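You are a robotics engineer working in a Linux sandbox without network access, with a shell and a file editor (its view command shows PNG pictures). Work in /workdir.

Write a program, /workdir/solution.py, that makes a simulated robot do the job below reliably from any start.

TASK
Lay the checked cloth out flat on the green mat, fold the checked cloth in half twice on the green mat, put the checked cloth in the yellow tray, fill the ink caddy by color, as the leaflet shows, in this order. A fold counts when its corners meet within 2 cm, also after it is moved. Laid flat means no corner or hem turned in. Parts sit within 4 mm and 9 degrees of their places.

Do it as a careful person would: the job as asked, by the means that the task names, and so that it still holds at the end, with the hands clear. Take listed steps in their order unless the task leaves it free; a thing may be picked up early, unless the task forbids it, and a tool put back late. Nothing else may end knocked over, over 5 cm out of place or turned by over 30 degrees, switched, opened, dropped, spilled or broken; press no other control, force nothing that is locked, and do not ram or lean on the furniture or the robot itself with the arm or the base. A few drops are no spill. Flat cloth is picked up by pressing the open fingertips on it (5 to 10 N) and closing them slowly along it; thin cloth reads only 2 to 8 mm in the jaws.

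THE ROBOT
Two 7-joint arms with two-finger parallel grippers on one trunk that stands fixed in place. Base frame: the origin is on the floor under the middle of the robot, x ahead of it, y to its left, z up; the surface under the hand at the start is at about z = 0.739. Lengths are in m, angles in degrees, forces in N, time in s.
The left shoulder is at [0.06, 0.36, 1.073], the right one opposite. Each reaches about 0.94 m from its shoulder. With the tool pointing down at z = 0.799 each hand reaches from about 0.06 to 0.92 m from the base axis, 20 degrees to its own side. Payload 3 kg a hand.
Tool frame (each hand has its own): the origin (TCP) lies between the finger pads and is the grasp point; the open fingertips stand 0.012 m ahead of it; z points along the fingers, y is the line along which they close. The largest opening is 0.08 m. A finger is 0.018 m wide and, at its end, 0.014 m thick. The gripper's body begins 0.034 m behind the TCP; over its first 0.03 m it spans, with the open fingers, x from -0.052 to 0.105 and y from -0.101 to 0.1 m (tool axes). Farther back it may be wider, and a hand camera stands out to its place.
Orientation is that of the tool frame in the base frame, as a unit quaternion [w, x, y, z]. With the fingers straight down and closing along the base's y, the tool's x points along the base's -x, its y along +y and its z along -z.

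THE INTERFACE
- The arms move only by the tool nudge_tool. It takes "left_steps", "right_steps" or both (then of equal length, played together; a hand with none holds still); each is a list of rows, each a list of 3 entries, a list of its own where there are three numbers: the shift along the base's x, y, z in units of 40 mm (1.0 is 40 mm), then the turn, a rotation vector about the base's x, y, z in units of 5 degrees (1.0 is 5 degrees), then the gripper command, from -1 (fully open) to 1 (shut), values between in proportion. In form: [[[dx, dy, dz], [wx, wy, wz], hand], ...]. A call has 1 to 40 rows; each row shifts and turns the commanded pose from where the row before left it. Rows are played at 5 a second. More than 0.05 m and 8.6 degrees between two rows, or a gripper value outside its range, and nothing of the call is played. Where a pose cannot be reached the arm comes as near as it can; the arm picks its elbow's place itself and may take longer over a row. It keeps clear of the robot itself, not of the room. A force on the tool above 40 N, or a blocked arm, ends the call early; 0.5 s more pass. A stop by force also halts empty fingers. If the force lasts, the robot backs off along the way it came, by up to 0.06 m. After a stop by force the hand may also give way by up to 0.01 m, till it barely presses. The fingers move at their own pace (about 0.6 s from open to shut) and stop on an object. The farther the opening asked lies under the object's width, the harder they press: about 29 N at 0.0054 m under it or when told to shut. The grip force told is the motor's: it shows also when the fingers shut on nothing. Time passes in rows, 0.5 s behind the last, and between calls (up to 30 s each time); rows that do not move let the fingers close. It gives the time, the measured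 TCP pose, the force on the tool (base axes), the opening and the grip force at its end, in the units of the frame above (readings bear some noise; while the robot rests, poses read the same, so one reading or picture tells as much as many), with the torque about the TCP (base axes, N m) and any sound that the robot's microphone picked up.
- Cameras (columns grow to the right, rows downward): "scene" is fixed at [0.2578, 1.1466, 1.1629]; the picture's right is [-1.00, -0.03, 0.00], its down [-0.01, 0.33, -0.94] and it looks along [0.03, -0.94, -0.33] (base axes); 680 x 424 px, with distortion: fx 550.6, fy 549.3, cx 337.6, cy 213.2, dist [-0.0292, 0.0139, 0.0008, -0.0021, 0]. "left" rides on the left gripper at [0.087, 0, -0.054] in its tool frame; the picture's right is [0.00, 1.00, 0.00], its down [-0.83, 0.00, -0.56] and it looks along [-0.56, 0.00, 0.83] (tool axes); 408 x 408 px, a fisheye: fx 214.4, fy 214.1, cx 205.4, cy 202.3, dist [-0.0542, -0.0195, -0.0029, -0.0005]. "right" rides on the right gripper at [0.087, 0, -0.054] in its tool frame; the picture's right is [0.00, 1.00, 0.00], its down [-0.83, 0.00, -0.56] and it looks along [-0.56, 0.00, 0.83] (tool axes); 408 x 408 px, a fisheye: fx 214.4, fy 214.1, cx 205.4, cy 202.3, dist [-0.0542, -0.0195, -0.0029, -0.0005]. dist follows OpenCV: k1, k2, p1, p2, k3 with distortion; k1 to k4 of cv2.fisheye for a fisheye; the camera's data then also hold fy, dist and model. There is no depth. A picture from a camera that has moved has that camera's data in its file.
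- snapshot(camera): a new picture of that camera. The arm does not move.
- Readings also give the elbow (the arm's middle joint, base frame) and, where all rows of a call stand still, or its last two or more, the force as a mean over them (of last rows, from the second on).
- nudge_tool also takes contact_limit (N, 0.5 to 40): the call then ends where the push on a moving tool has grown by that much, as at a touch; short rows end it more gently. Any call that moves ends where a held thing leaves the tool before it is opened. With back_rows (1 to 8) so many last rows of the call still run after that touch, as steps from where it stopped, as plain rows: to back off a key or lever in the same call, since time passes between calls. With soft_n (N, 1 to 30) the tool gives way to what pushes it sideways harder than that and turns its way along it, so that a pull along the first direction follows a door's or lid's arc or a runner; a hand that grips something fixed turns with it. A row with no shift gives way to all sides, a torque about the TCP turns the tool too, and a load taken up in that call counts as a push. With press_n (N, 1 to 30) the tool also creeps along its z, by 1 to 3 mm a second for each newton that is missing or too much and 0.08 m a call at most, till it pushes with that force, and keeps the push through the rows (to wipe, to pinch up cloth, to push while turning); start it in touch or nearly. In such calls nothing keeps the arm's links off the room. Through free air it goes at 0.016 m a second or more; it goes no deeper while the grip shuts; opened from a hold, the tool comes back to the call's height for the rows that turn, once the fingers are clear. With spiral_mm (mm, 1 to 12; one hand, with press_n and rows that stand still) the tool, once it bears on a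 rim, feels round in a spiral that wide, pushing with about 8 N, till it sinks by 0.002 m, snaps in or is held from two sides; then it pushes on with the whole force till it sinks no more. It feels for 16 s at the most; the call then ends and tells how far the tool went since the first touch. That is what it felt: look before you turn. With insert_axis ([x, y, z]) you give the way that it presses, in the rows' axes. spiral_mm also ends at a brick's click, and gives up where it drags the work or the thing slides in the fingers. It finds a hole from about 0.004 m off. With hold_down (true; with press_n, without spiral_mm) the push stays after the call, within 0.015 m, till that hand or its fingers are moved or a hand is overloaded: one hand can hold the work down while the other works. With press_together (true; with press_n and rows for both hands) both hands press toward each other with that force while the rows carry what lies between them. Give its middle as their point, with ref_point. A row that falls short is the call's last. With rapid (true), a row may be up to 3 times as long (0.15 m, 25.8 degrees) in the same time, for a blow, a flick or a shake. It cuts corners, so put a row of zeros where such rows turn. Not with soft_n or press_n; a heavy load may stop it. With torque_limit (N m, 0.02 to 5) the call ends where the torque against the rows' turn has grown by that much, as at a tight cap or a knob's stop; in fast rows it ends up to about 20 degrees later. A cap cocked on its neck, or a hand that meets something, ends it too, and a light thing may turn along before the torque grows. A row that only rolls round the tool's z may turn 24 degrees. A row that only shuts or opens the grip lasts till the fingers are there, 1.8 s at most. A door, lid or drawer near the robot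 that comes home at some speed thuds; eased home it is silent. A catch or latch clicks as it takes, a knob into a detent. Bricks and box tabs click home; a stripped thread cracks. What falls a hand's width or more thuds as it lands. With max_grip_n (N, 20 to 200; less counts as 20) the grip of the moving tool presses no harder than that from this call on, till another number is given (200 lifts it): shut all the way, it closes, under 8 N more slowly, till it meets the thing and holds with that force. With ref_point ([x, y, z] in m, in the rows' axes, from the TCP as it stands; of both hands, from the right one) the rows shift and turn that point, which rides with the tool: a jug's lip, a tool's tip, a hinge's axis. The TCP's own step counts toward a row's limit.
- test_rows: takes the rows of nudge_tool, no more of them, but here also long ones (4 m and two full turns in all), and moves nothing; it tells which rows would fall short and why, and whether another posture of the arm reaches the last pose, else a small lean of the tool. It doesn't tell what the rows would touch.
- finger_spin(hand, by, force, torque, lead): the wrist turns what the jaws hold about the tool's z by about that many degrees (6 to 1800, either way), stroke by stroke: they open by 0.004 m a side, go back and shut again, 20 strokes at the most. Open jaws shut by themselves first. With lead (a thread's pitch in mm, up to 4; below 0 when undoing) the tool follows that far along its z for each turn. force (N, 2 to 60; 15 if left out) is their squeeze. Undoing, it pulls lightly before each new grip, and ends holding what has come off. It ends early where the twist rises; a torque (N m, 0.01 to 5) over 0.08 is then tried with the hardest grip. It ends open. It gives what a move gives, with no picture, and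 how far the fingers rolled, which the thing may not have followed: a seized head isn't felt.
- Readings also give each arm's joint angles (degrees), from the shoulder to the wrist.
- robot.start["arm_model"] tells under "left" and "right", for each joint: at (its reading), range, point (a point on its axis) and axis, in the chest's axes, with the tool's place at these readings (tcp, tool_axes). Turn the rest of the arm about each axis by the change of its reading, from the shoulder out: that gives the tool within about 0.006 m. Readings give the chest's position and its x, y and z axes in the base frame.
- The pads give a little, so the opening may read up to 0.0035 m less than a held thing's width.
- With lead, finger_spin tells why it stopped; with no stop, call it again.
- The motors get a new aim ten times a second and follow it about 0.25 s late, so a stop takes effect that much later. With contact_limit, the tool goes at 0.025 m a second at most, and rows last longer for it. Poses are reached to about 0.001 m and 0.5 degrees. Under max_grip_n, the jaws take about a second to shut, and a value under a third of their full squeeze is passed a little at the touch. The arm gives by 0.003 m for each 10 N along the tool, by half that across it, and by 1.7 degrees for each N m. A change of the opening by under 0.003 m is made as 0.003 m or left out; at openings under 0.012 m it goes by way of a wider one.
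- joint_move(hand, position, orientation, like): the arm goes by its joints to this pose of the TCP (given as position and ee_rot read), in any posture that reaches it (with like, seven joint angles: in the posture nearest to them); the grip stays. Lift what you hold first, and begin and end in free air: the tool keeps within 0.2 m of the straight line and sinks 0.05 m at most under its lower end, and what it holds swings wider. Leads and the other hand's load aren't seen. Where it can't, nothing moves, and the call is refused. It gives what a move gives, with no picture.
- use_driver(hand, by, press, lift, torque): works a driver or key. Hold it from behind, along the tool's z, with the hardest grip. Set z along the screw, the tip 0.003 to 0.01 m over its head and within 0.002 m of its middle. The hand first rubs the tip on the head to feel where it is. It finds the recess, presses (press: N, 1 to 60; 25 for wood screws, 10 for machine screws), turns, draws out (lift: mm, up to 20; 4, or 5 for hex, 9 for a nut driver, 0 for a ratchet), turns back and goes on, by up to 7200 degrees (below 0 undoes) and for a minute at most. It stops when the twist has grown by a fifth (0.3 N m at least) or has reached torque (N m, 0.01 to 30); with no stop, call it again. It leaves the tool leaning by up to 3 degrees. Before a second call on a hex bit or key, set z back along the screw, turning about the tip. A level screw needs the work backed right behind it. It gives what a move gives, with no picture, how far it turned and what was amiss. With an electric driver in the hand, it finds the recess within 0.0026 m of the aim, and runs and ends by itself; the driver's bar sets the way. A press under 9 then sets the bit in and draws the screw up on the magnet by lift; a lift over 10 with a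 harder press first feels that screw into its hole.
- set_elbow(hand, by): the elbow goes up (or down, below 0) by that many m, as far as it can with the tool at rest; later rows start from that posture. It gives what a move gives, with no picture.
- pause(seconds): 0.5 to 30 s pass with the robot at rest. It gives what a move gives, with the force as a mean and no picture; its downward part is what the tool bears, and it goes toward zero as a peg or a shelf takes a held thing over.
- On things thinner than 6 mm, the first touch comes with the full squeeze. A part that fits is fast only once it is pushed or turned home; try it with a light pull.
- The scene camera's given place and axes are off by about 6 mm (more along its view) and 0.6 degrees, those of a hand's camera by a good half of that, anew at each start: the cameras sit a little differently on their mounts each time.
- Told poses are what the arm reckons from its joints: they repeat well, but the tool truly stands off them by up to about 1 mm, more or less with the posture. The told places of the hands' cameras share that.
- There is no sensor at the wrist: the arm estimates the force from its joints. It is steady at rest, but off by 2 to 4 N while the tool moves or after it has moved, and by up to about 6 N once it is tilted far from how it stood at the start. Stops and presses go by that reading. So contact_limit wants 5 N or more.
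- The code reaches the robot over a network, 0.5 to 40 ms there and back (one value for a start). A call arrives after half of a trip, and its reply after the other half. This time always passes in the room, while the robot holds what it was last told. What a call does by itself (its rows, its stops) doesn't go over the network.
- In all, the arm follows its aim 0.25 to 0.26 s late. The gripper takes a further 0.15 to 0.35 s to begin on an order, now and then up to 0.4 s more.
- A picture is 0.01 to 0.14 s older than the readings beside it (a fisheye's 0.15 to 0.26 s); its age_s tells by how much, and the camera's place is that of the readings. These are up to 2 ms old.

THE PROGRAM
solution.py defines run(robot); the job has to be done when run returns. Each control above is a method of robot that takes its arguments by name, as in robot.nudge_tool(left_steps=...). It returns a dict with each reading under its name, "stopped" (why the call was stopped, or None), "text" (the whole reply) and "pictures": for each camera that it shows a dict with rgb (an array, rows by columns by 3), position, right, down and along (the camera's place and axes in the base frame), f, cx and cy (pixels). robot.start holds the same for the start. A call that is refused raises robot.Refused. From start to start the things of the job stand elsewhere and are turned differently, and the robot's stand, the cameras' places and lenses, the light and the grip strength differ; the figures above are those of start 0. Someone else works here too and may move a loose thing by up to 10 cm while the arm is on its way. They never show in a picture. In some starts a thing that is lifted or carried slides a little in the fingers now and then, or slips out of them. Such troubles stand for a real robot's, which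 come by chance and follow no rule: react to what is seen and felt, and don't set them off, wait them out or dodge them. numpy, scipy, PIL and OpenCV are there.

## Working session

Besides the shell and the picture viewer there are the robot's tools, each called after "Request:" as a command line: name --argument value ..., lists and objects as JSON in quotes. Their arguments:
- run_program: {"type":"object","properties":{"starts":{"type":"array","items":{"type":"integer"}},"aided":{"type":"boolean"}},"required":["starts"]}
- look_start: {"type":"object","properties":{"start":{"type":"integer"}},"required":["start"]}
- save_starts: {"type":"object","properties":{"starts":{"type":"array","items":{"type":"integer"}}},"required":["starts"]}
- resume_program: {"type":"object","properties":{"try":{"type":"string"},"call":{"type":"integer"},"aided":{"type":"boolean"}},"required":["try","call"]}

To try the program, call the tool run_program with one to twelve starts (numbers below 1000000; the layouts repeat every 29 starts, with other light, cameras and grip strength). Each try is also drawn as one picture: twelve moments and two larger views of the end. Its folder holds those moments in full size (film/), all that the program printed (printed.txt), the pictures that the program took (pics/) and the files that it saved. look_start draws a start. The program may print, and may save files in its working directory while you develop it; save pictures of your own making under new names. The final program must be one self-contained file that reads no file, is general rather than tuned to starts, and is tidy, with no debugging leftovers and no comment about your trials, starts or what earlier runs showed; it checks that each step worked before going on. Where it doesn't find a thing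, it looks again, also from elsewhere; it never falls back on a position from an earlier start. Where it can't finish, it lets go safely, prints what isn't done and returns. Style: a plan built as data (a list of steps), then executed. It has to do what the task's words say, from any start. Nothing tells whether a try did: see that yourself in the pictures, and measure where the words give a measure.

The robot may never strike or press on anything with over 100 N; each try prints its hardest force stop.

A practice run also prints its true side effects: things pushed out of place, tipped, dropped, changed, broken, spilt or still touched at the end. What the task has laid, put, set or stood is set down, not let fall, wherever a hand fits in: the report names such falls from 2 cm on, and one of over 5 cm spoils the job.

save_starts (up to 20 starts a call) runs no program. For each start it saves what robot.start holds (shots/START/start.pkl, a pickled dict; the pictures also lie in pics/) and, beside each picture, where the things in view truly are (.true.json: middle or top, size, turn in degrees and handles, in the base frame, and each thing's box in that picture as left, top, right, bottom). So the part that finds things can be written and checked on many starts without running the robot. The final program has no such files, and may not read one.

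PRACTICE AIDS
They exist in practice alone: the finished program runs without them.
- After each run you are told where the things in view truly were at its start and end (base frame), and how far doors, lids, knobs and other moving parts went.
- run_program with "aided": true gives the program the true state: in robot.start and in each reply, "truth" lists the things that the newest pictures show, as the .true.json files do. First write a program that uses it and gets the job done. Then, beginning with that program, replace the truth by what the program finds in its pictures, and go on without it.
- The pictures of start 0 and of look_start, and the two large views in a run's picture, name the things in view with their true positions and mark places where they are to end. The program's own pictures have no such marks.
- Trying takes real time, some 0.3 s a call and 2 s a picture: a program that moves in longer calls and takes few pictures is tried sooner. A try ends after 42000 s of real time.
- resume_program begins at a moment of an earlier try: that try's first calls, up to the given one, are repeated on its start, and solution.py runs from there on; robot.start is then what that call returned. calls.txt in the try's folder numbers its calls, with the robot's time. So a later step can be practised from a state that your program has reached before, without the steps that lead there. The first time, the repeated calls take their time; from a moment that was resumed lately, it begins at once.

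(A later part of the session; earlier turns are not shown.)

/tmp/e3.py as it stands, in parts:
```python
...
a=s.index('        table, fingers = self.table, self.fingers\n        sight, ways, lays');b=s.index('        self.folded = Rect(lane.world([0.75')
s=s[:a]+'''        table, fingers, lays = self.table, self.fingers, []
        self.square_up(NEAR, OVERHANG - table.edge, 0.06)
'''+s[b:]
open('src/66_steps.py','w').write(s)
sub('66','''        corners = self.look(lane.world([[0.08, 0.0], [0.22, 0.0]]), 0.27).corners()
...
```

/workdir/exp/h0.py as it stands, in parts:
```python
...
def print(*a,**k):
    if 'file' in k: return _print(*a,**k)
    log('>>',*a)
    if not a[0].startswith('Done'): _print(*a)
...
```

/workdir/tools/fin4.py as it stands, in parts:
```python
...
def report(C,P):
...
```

View /workdir/runs/199_start438/film.png

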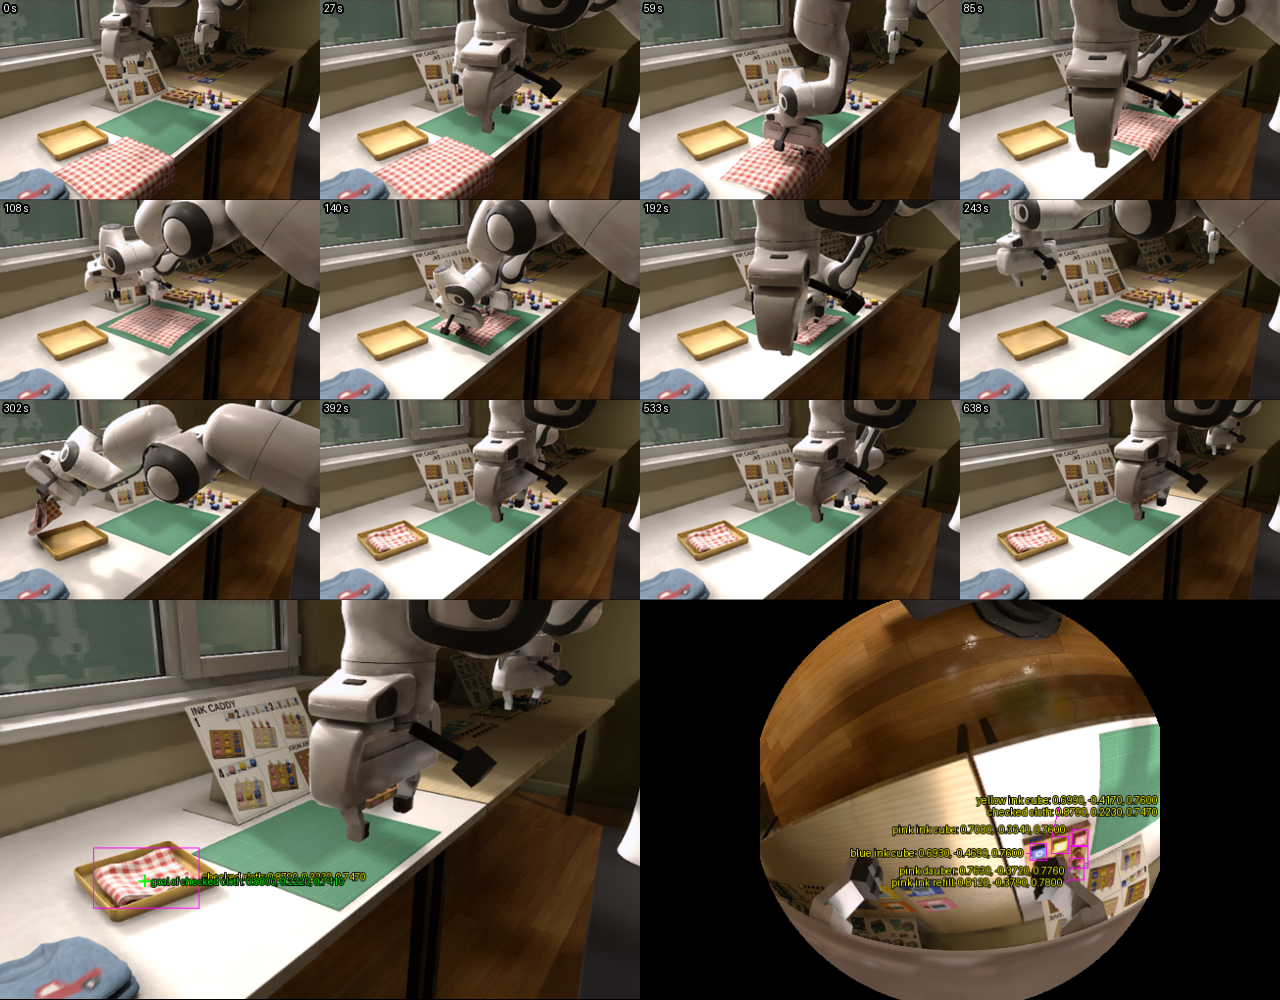

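View /workdir/runs/199_start441/film.png

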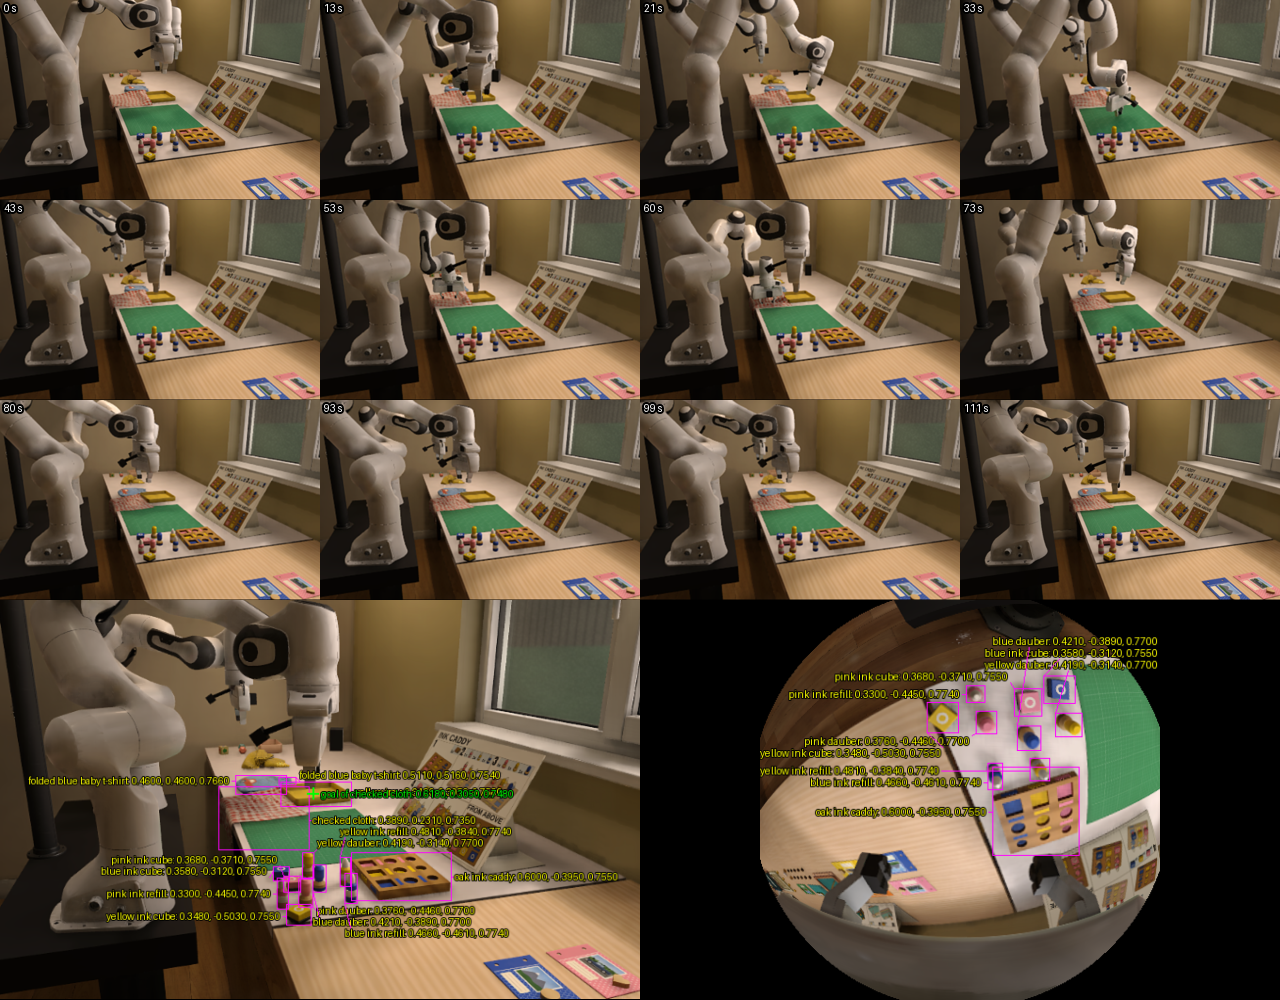

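View /workdir/runs/199_start439/film.png

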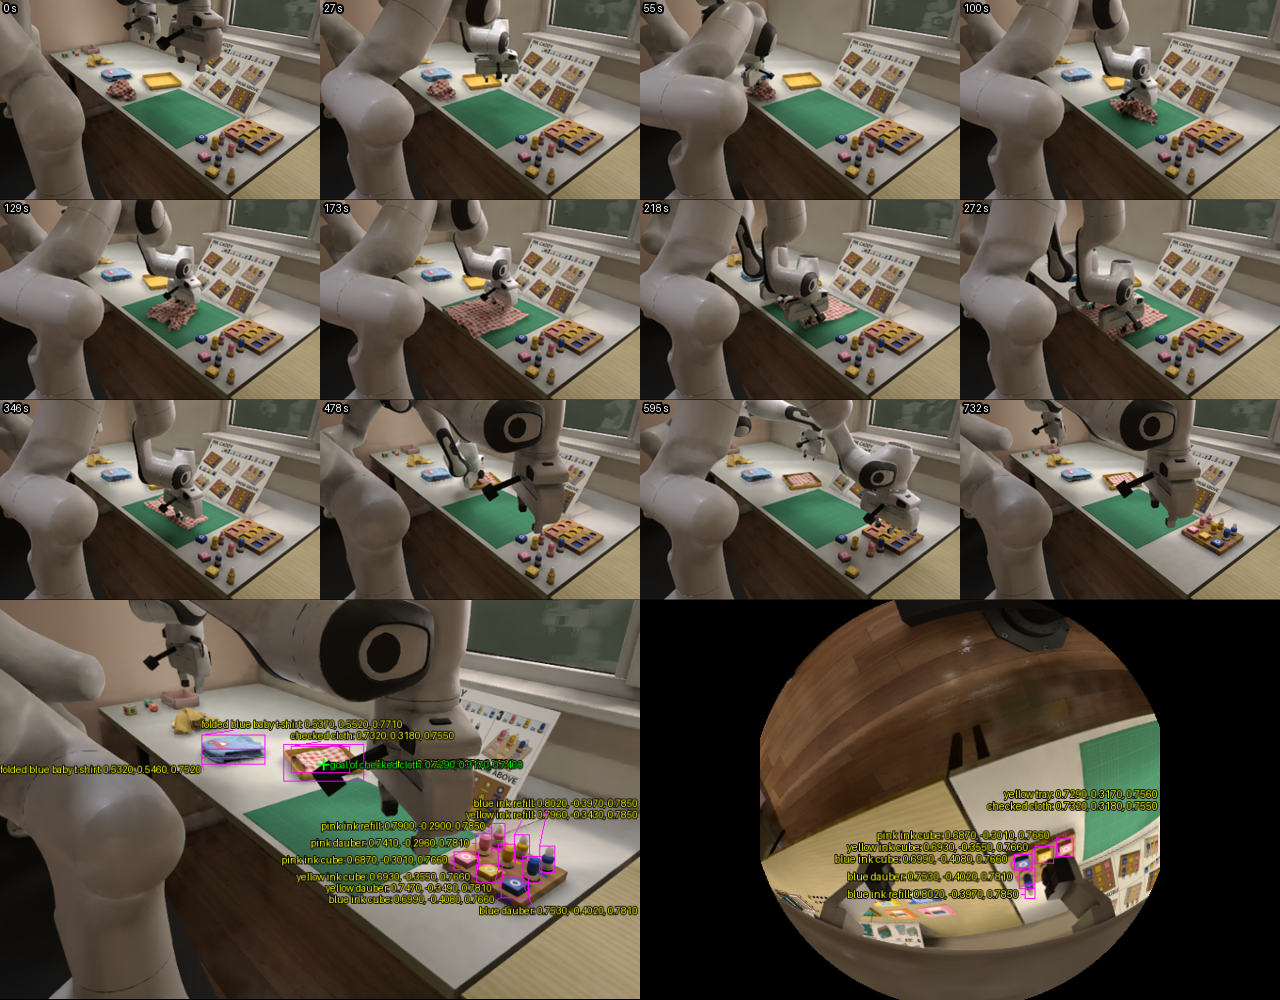

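Request:
run_program --starts '[449,450,451,452]'

```text
start 449: the program ran to its end; ended at 599 s after 364 calls; force stops 0; side effects: none; picture: runs/200_start449/film.png
truly, at the start (base frame, m): checked cloth middle [0.408, 0.373, 0.73], its own corners [[0.293, 0.525, 0.675], [0.321, 0.226, 0.662], [0.559, 0.232, 0.739], [0.538, 0.534, 0.737]], 84% lying open; green mat top [0.558, 0.054, 0.738], turned -84.0 degrees; yellow tray top [0.666, 0.4, 0.74], turned -87.0 degrees; pink ink cube middle [0.438, -0.246, 0.747], turned -77.0 degrees; pink dauber middle [0.557, -0.199, 0.762], turned 98.0 degrees; pink ink refill middle [0.55, -0.361, 0.766], turned 157.0 degrees; yellow ink cube middle [0.432, -0.356, 0.747], turned -80.0 degrees; yellow dauber middle [0.572, -0.287, 0.762], turned -89.0 degrees; yellow ink refill middle [0.436, -0.401, 0.766], turned -91.0 degrees; blue ink cube middle [0.42, -0.179, 0.748], turned -148.0 degrees; blue dauber middle [0.51, -0.298, 0.762], turned 132.0 degrees; blue ink refill middle [0.488, -0.225, 0.766], turned -138.0 degrees; oak ink caddy middle [0.69, -0.258, 0.747], turned -84.0 degrees; yellow tray middle [0.666, 0.4, 0.75], turned -87.0 degrees; ink caddy leaflet middle [0.919, 0.062, 0.869], turned -83.0 degrees
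truly, at the end (base frame, m): checked cloth middle [0.665, 0.402, 0.751], its own corners [[0.599, 0.331, 0.741], [0.599, 0.335, 0.748], [0.603, 0.33, 0.747], [0.608, 0.335, 0.743]], 23% lying open; green mat top [0.558, 0.054, 0.738], turned -84.0 degrees; yellow tray top [0.666, 0.4, 0.74], turned -87.0 degrees; pink ink cube middle [0.636, -0.199, 0.76], turned -88.0 degrees; pink dauber middle [0.692, -0.199, 0.775], turned 93.0 degrees; pink ink refill middle [0.741, -0.198, 0.779], turned 136.0 degrees; yellow ink cube middle [0.638, -0.255, 0.76], turned -89.0 degrees; yellow dauber middle [0.692, -0.252, 0.775], turned -139.0 degrees; yellow ink refill middle [0.743, -0.251, 0.779], turned -170.0 degrees; blue ink cube middle [0.639, -0.307, 0.76], turned -86.0 degrees; blue dauber middle [0.694, -0.307, 0.775], turned 128.0 degrees; blue ink refill middle [0.745, -0.305, 0.779], turned -143.0 degrees; folded blue baby t-shirt middle [0.489, 0.644, 0.765]; folded blue baby t-shirt middle [0.484, 0.638, 0.746]; yellow tray middle [0.666, 0.4, 0.75], turned -87.0 degrees; oak ink caddy middle [0.688, -0.252, 0.747], turned -89.0 degrees
Done: find the mat and the table's edge
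Done: lay the cloth out flat on the mat
Done: fold the cloth in half
Done: fold the cloth in half again
Done: put the cloth in the tray
Done: fill the ink caddy by colour
Done: take the hands clear

start 450: the program ran to its end; ended at 1089 s after 474 calls; force stops 0; side effects: none; picture: runs/200_start450/film.png
truly, at the start (base frame, m): checked cloth middle [0.547, 0.201, 0.765], its own corners [[0.527, 0.331, 0.75], [0.519, 0.13, 0.749], [0.642, 0.207, 0.747], [0.578, 0.262, 0.747]], 26% lying open; green mat top [0.688, -0.1, 0.749], turned -86.0 degrees; yellow tray top [0.824, 0.239, 0.751], turned -95.0 degrees; pink ink cube middle [0.557, -0.442, 0.757], turned 174.0 degrees; pink dauber middle [0.677, -0.501, 0.773], turned -111.0 degrees; pink ink refill middle [0.663, -0.362, 0.777], turned -86.0 degrees; yellow ink cube middle [0.575, -0.513, 0.757], turned -66.0 degrees; yellow dauber middle [0.609, -0.378, 0.773], turned -64.0 degrees; yellow ink refill middle [0.675, -0.407, 0.777], turned -60.0 degrees; blue ink cube middle [0.546, -0.364, 0.757], turned -92.0 degrees; blue dauber middle [0.627, -0.434, 0.773], turned -62.0 degrees; blue ink refill middle [0.638, -0.322, 0.777], turned -125.0 degrees
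truly, at the end (base frame, m): checked cloth middle [0.696, -0.071, 0.755], its own corners [[0.611, -0.245, 0.757], [0.635, -0.184, 0.749], [0.716, 0.097, 0.749], [0.581, 0.044, 0.76]], 59% lying open; green mat top [0.688, -0.1, 0.749], turned -86.0 degrees; yellow tray top [0.824, 0.239, 0.751], turned -95.0 degrees; pink ink cube middle [0.557, -0.442, 0.757], turned 174.0 degrees; pink dauber middle [0.677, -0.501, 0.773], turned -111.0 degrees; pink ink refill middle [0.663, -0.362, 0.777], turned -86.0 degrees; yellow ink cube middle [0.575, -0.513, 0.757], turned -66.0 degrees; yellow dauber middle [0.609, -0.378, 0.773], turned -64.0 degrees; yellow ink refill middle [0.675, -0.407, 0.777], turned -60.0 degrees; blue ink cube middle [0.546, -0.364, 0.757], turned -92.0 degrees; blue dauber middle [0.627, -0.434, 0.773], turned -62.0 degrees; blue ink refill middle [0.638, -0.322, 0.777], turned -125.0 degrees; folded blue baby t-shirt middle [0.645, 0.493, 0.775]; folded blue baby t-shirt middle [0.64, 0.486, 0.756]
Done: find the mat and the table's edge
Trouble: the cloth does not open out
Trouble: the cloth does not open out
Trouble: the cloth does not open out
Trouble: the cloth does not open out
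Done: take the hands clear
Not done: lay the cloth out flat on the mat
Not done: fold the cloth in half
Not done: fold the cloth in half again
Not done: put the cloth in the tray
Not done: fill the ink caddy by colour

start 451: the program ran to its end; ended at 698 s after 420 calls; force stops 0; side effects: none; picture: runs/200_start451/film.png
truly, at the start (base frame, m): checked cloth middle [0.544, 0.34, 0.742], its own corners [[0.427, 0.5, 0.698], [0.422, 0.198, 0.694], [0.685, 0.188, 0.748], [0.691, 0.487, 0.746]], 91% lying open; green mat top [0.641, 0.021, 0.747], turned -91.0 degrees; yellow tray top [0.793, 0.36, 0.749], turned -100.0 degrees; pink ink cube middle [0.46, -0.316, 0.755], turned -26.0 degrees; pink dauber middle [0.536, -0.379, 0.771], turned -89.0 degrees; pink ink refill middle [0.459, -0.262, 0.775], turned 24.0 degrees; yellow ink cube middle [0.475, -0.379, 0.755], turned -24.0 degrees; yellow dauber middle [0.6, -0.202, 0.771], turned -131.0 degrees; yellow ink refill middle [0.609, -0.274, 0.775], turned 45.0 degrees; blue ink cube middle [0.521, -0.225, 0.755], turned 1.0 degrees; blue dauber middle [0.549, -0.312, 0.771], turned -103.0 degrees; blue ink refill middle [0.595, -0.372, 0.775], turned 163.0 degrees; oak ink caddy middle [0.734, -0.305, 0.756], turned -91.0 degrees; yellow tray middle [0.793, 0.36, 0.759], turned -100.0 degrees; ink caddy leaflet middle [0.984, -0.134, 0.878], turned -99.0 degrees
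truly, at the end (base frame, m): checked cloth middle [0.793, 0.365, 0.758], its own corners [[0.711, 0.311, 0.75], [0.712, 0.315, 0.755], [0.714, 0.308, 0.755], [0.719, 0.311, 0.752]], 24% lying open; green mat top [0.641, 0.021, 0.747], turned -91.0 degrees; yellow tray top [0.793, 0.36, 0.749], turned -100.0 degrees; pink ink cube middle [0.678, -0.247, 0.768], turned 0.0 degrees; pink dauber middle [0.734, -0.246, 0.784], turned -83.0 degrees; pink ink refill middle [0.784, -0.247, 0.788], turned 82.0 degrees; yellow ink cube middle [0.679, -0.3, 0.768], turned 0.0 degrees; yellow dauber middle [0.733, -0.301, 0.784], turned -87.0 degrees; yellow ink refill middle [0.784, -0.301, 0.788], turned 45.0 degrees; blue ink cube middle [0.679, -0.353, 0.768], turned 0.0 degrees; blue dauber middle [0.733, -0.355, 0.784], turned -102.0 degrees; blue ink refill middle [0.784, -0.355, 0.788], turned 117.0 degrees; folded blue baby t-shirt middle [0.645, 0.616, 0.774]; folded blue baby t-shirt middle [0.639, 0.61, 0.754]; oak ink caddy middle [0.729, -0.3, 0.756], turned -90.0 degrees
Done: find the mat and the table's edge
Done: lay the cloth out flat on the mat
Done: fold the cloth in half
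Done: fold the cloth in half again
Done: put the cloth in the tray
Done: fill the ink caddy by colour
Done: take the hands clear

start 452: the program ran to its end; ended at 550 s after 339 calls; force stops 0; side effects: none; picture: runs/200_start452/film.png
truly, at the start (base frame, m): checked cloth middle [0.431, 0.513, 0.731], its own corners [[0.336, 0.67, 0.669], [0.327, 0.375, 0.664], [0.568, 0.362, 0.741], [0.575, 0.66, 0.738]], 85% lying open; green mat top [0.549, 0.167, 0.739], turned -89.0 degrees; yellow tray top [0.678, 0.545, 0.741], turned -98.0 degrees; pink ink cube middle [0.389, -0.11, 0.748], turned -92.0 degrees; pink dauber middle [0.464, -0.246, 0.763], turned -101.0 degrees; pink ink refill middle [0.484, -0.053, 0.767], turned 138.0 degrees; yellow ink cube middle [0.397, -0.203, 0.748], turned -113.0 degrees; yellow dauber middle [0.534, -0.082, 0.763], turned 20.0 degrees; yellow ink refill middle [0.521, -0.184, 0.767], turned -3.0 degrees; blue ink cube middle [0.463, -0.174, 0.748], turned 164.0 degrees; blue dauber middle [0.446, -0.112, 0.763], turned 83.0 degrees; blue ink refill middle [0.518, -0.238, 0.767], turned 103.0 degrees; oak ink caddy middle [0.65, -0.157, 0.748], turned -89.0 degrees; yellow tray middle [0.678, 0.545, 0.751], turned -98.0 degrees
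truly, at the end (base frame, m): checked cloth middle [0.681, 0.55, 0.749], its own corners [[0.604, 0.486, 0.742], [0.602, 0.493, 0.749], [0.607, 0.486, 0.749], [0.614, 0.488, 0.745]], 26% lying open; green mat top [0.549, 0.167, 0.739], turned -89.0 degrees; yellow tray top [0.678, 0.545, 0.741], turned -98.0 degrees; pink ink cube middle [0.599, -0.11, 0.761], turned -89.0 degrees; pink dauber middle [0.654, -0.106, 0.776], turned -99.0 degrees; pink ink refill middle [0.703, -0.105, 0.78], turned 138.0 degrees; yellow ink cube middle [0.601, -0.163, 0.761], turned -89.0 degrees; yellow dauber middle [0.654, -0.161, 0.776], turned 66.0 degrees; yellow ink refill middle [0.705, -0.16, 0.78], turned -1.0 degrees; blue ink cube middle [0.603, -0.216, 0.761], turned -178.0 degrees; blue dauber middle [0.658, -0.215, 0.776], turned 84.0 degrees; blue ink refill middle [0.707, -0.214, 0.78], turned -10.0 degrees; folded blue baby t-shirt middle [0.538, 0.761, 0.766]; folded blue baby t-shirt middle [0.533, 0.755, 0.747]; yellow tray middle [0.678, 0.545, 0.751], turned -98.0 degrees; oak ink caddy middle [0.651, -0.162, 0.748], turned -88.0 degrees
Done: find the mat and the table's edge
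Done: lay the cloth out flat on the mat
Done: fold the cloth in half
Done: fold the cloth in half again
Done: put the cloth in the tray
Done: fill the ink caddy by colour
Done: take the hands clear
```

```bash
cd /workdir && cat > tools/fin5.py <<'E'
from fin4 import report
report({449:[[0.599,0.331,0.741],[0.599,0.335,0.748],[0.603,0.33,0.747],[0.608,0.335,0.743]],
451:[[0.711,0.311,0.75],[0.712,0.315,0.755],[0.714,0.308,0.755],[0.719,0.311,0.752]],
452:[[0.604,0.486,0.742],[0.602,0.493,0.749],[0.607,0.486,0.749],[0.614,0.488,0.745]]},
{449:(.738,[-88,-89,-86],[[0.636,-0.199,0.76],[0.692,-0.199,0.775],[0.741,-0.198,0.779],[0.638,-0.255,0.76],[0.692,-0.252,0.775],[0.743,-0.251,0.779],[0.639,-0.307,0.76],[0.694,-0.307,0.775],[0.745,-0.305,0.779]]),
451:(.747,[0,0,0],[[0.678,-0.247,0.768],[0.734,-0.246,0.784],[0.784,-0.247,0.788],[0.679,-0.3,0.768],[0.733,-0.301,0.784],[0.784,-0.301,0.788],[0.679,-0.353,0.768],[0.733,-0.355,0.784],[0.784,-0.355,0.788]]),
452:(.739,[-89,-89,-178],[[0.599,-0.11,0.761],[0.654,-0.106,0.776],[0.703,-0.105,0.78],[0.601,-0.163,0.761],[0.654,-0.161,0.776],[0.705,-0.16,0.78],[0.603,-0.216,0.761],[0.658,-0.215,0.776],[0.707,-0.214,0.78]])})
E
(cd tools; python3 fin5.py)
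python3 - <<'E'
import glob,cv2,numpy as np
f=sorted(glob.glob('/workdir/runs/199_start438/pics/*_right.png'))[-3:]
print(f)
cv2.imwrite('/workdir/v/a.png',np.hstack([cv2.resize(cv2.imread(p),None,fx=1.4,fy=1.4,interpolation=cv2.INTER_CUBIC) for p in f]))
E
cmp solution.py final_181.py.txt && echo same
```

```text
449 corners 10.3 mm | grid off 1.2 mm, cubes 2.6 deg, heights [22. 37. 41.] [22. 37. 41.]
451 corners 8.6 mm | grid off 1.3 mm, cubes 0.3 deg, heights [21. 37. 41.] [21. 37. 41.]
452 corners 13.6 mm | grid off 1.4 mm, cubes 1.0 deg, heights [22. 37. 41.] [22. 37. 41.]
['/workdir/runs/199_start438/pics/419_right.png', '/workdir/runs/199_start438/pics/422_right.png', '/workdir/runs/199_start438/pics/425_right.png']
same
```

View /workdir/v/a.png

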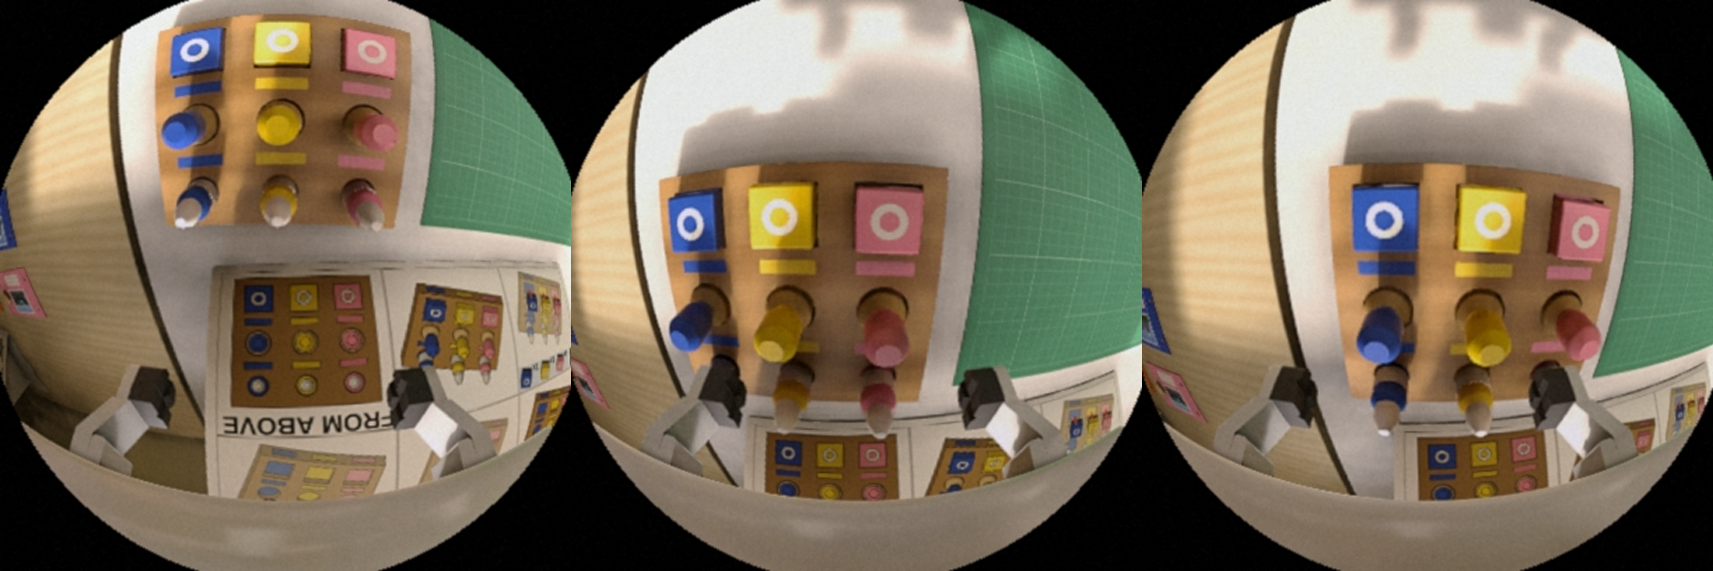

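View /workdir/runs/200_start450/film.png

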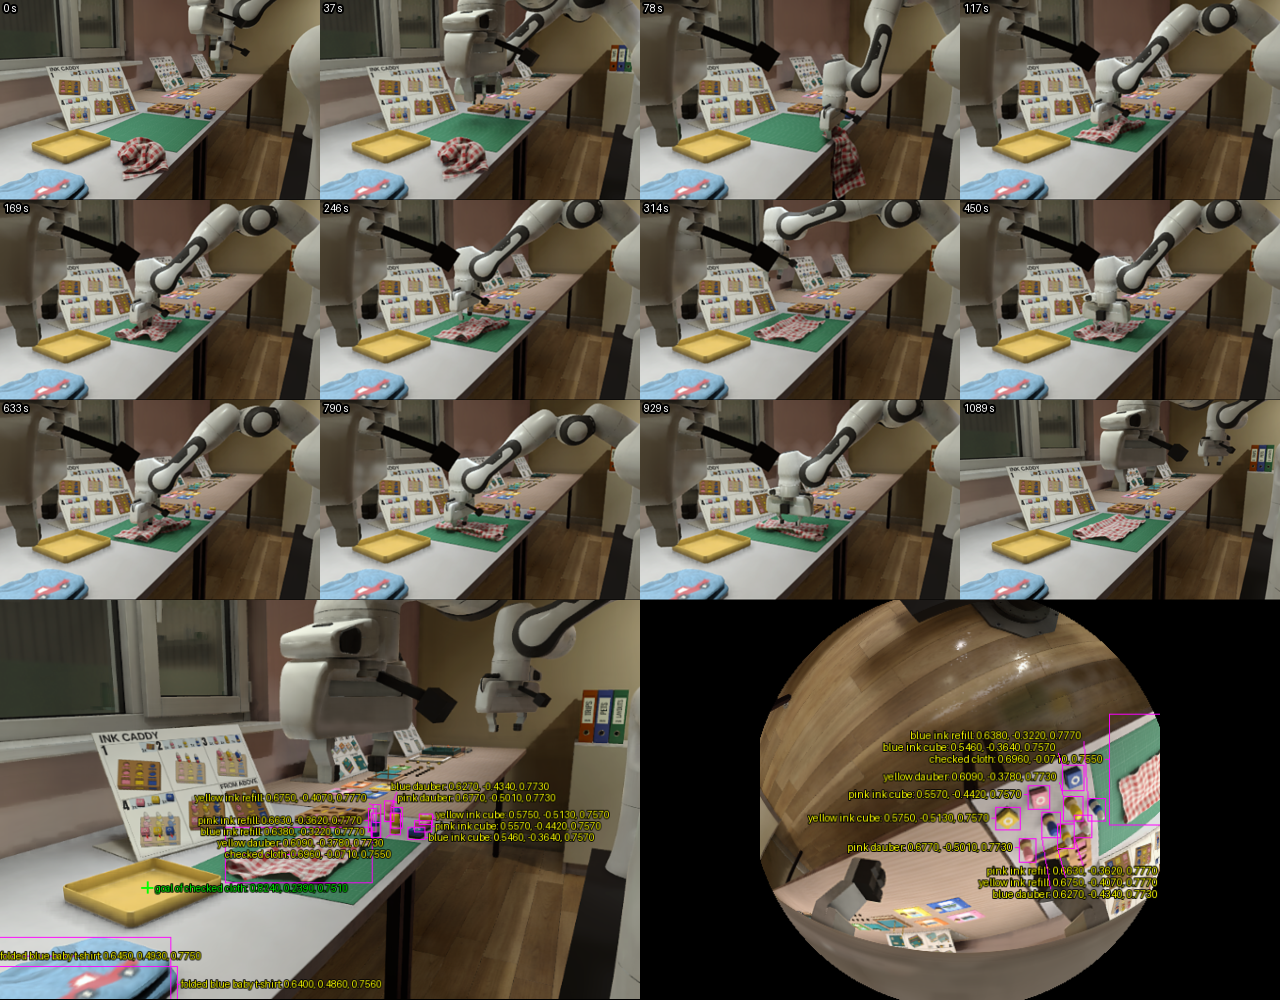

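View /workdir/runs/199_start445/film.png

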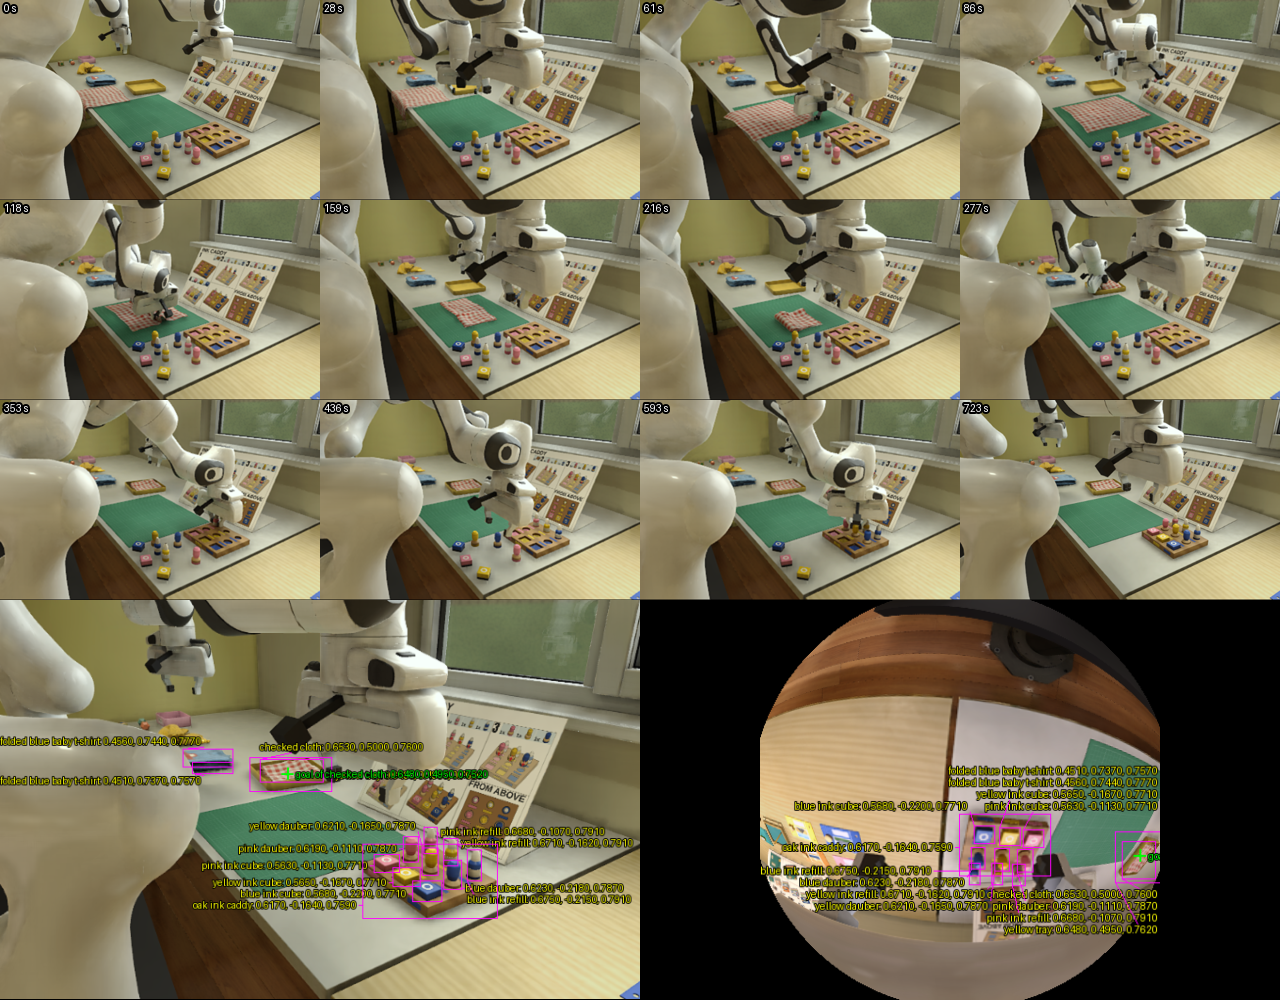

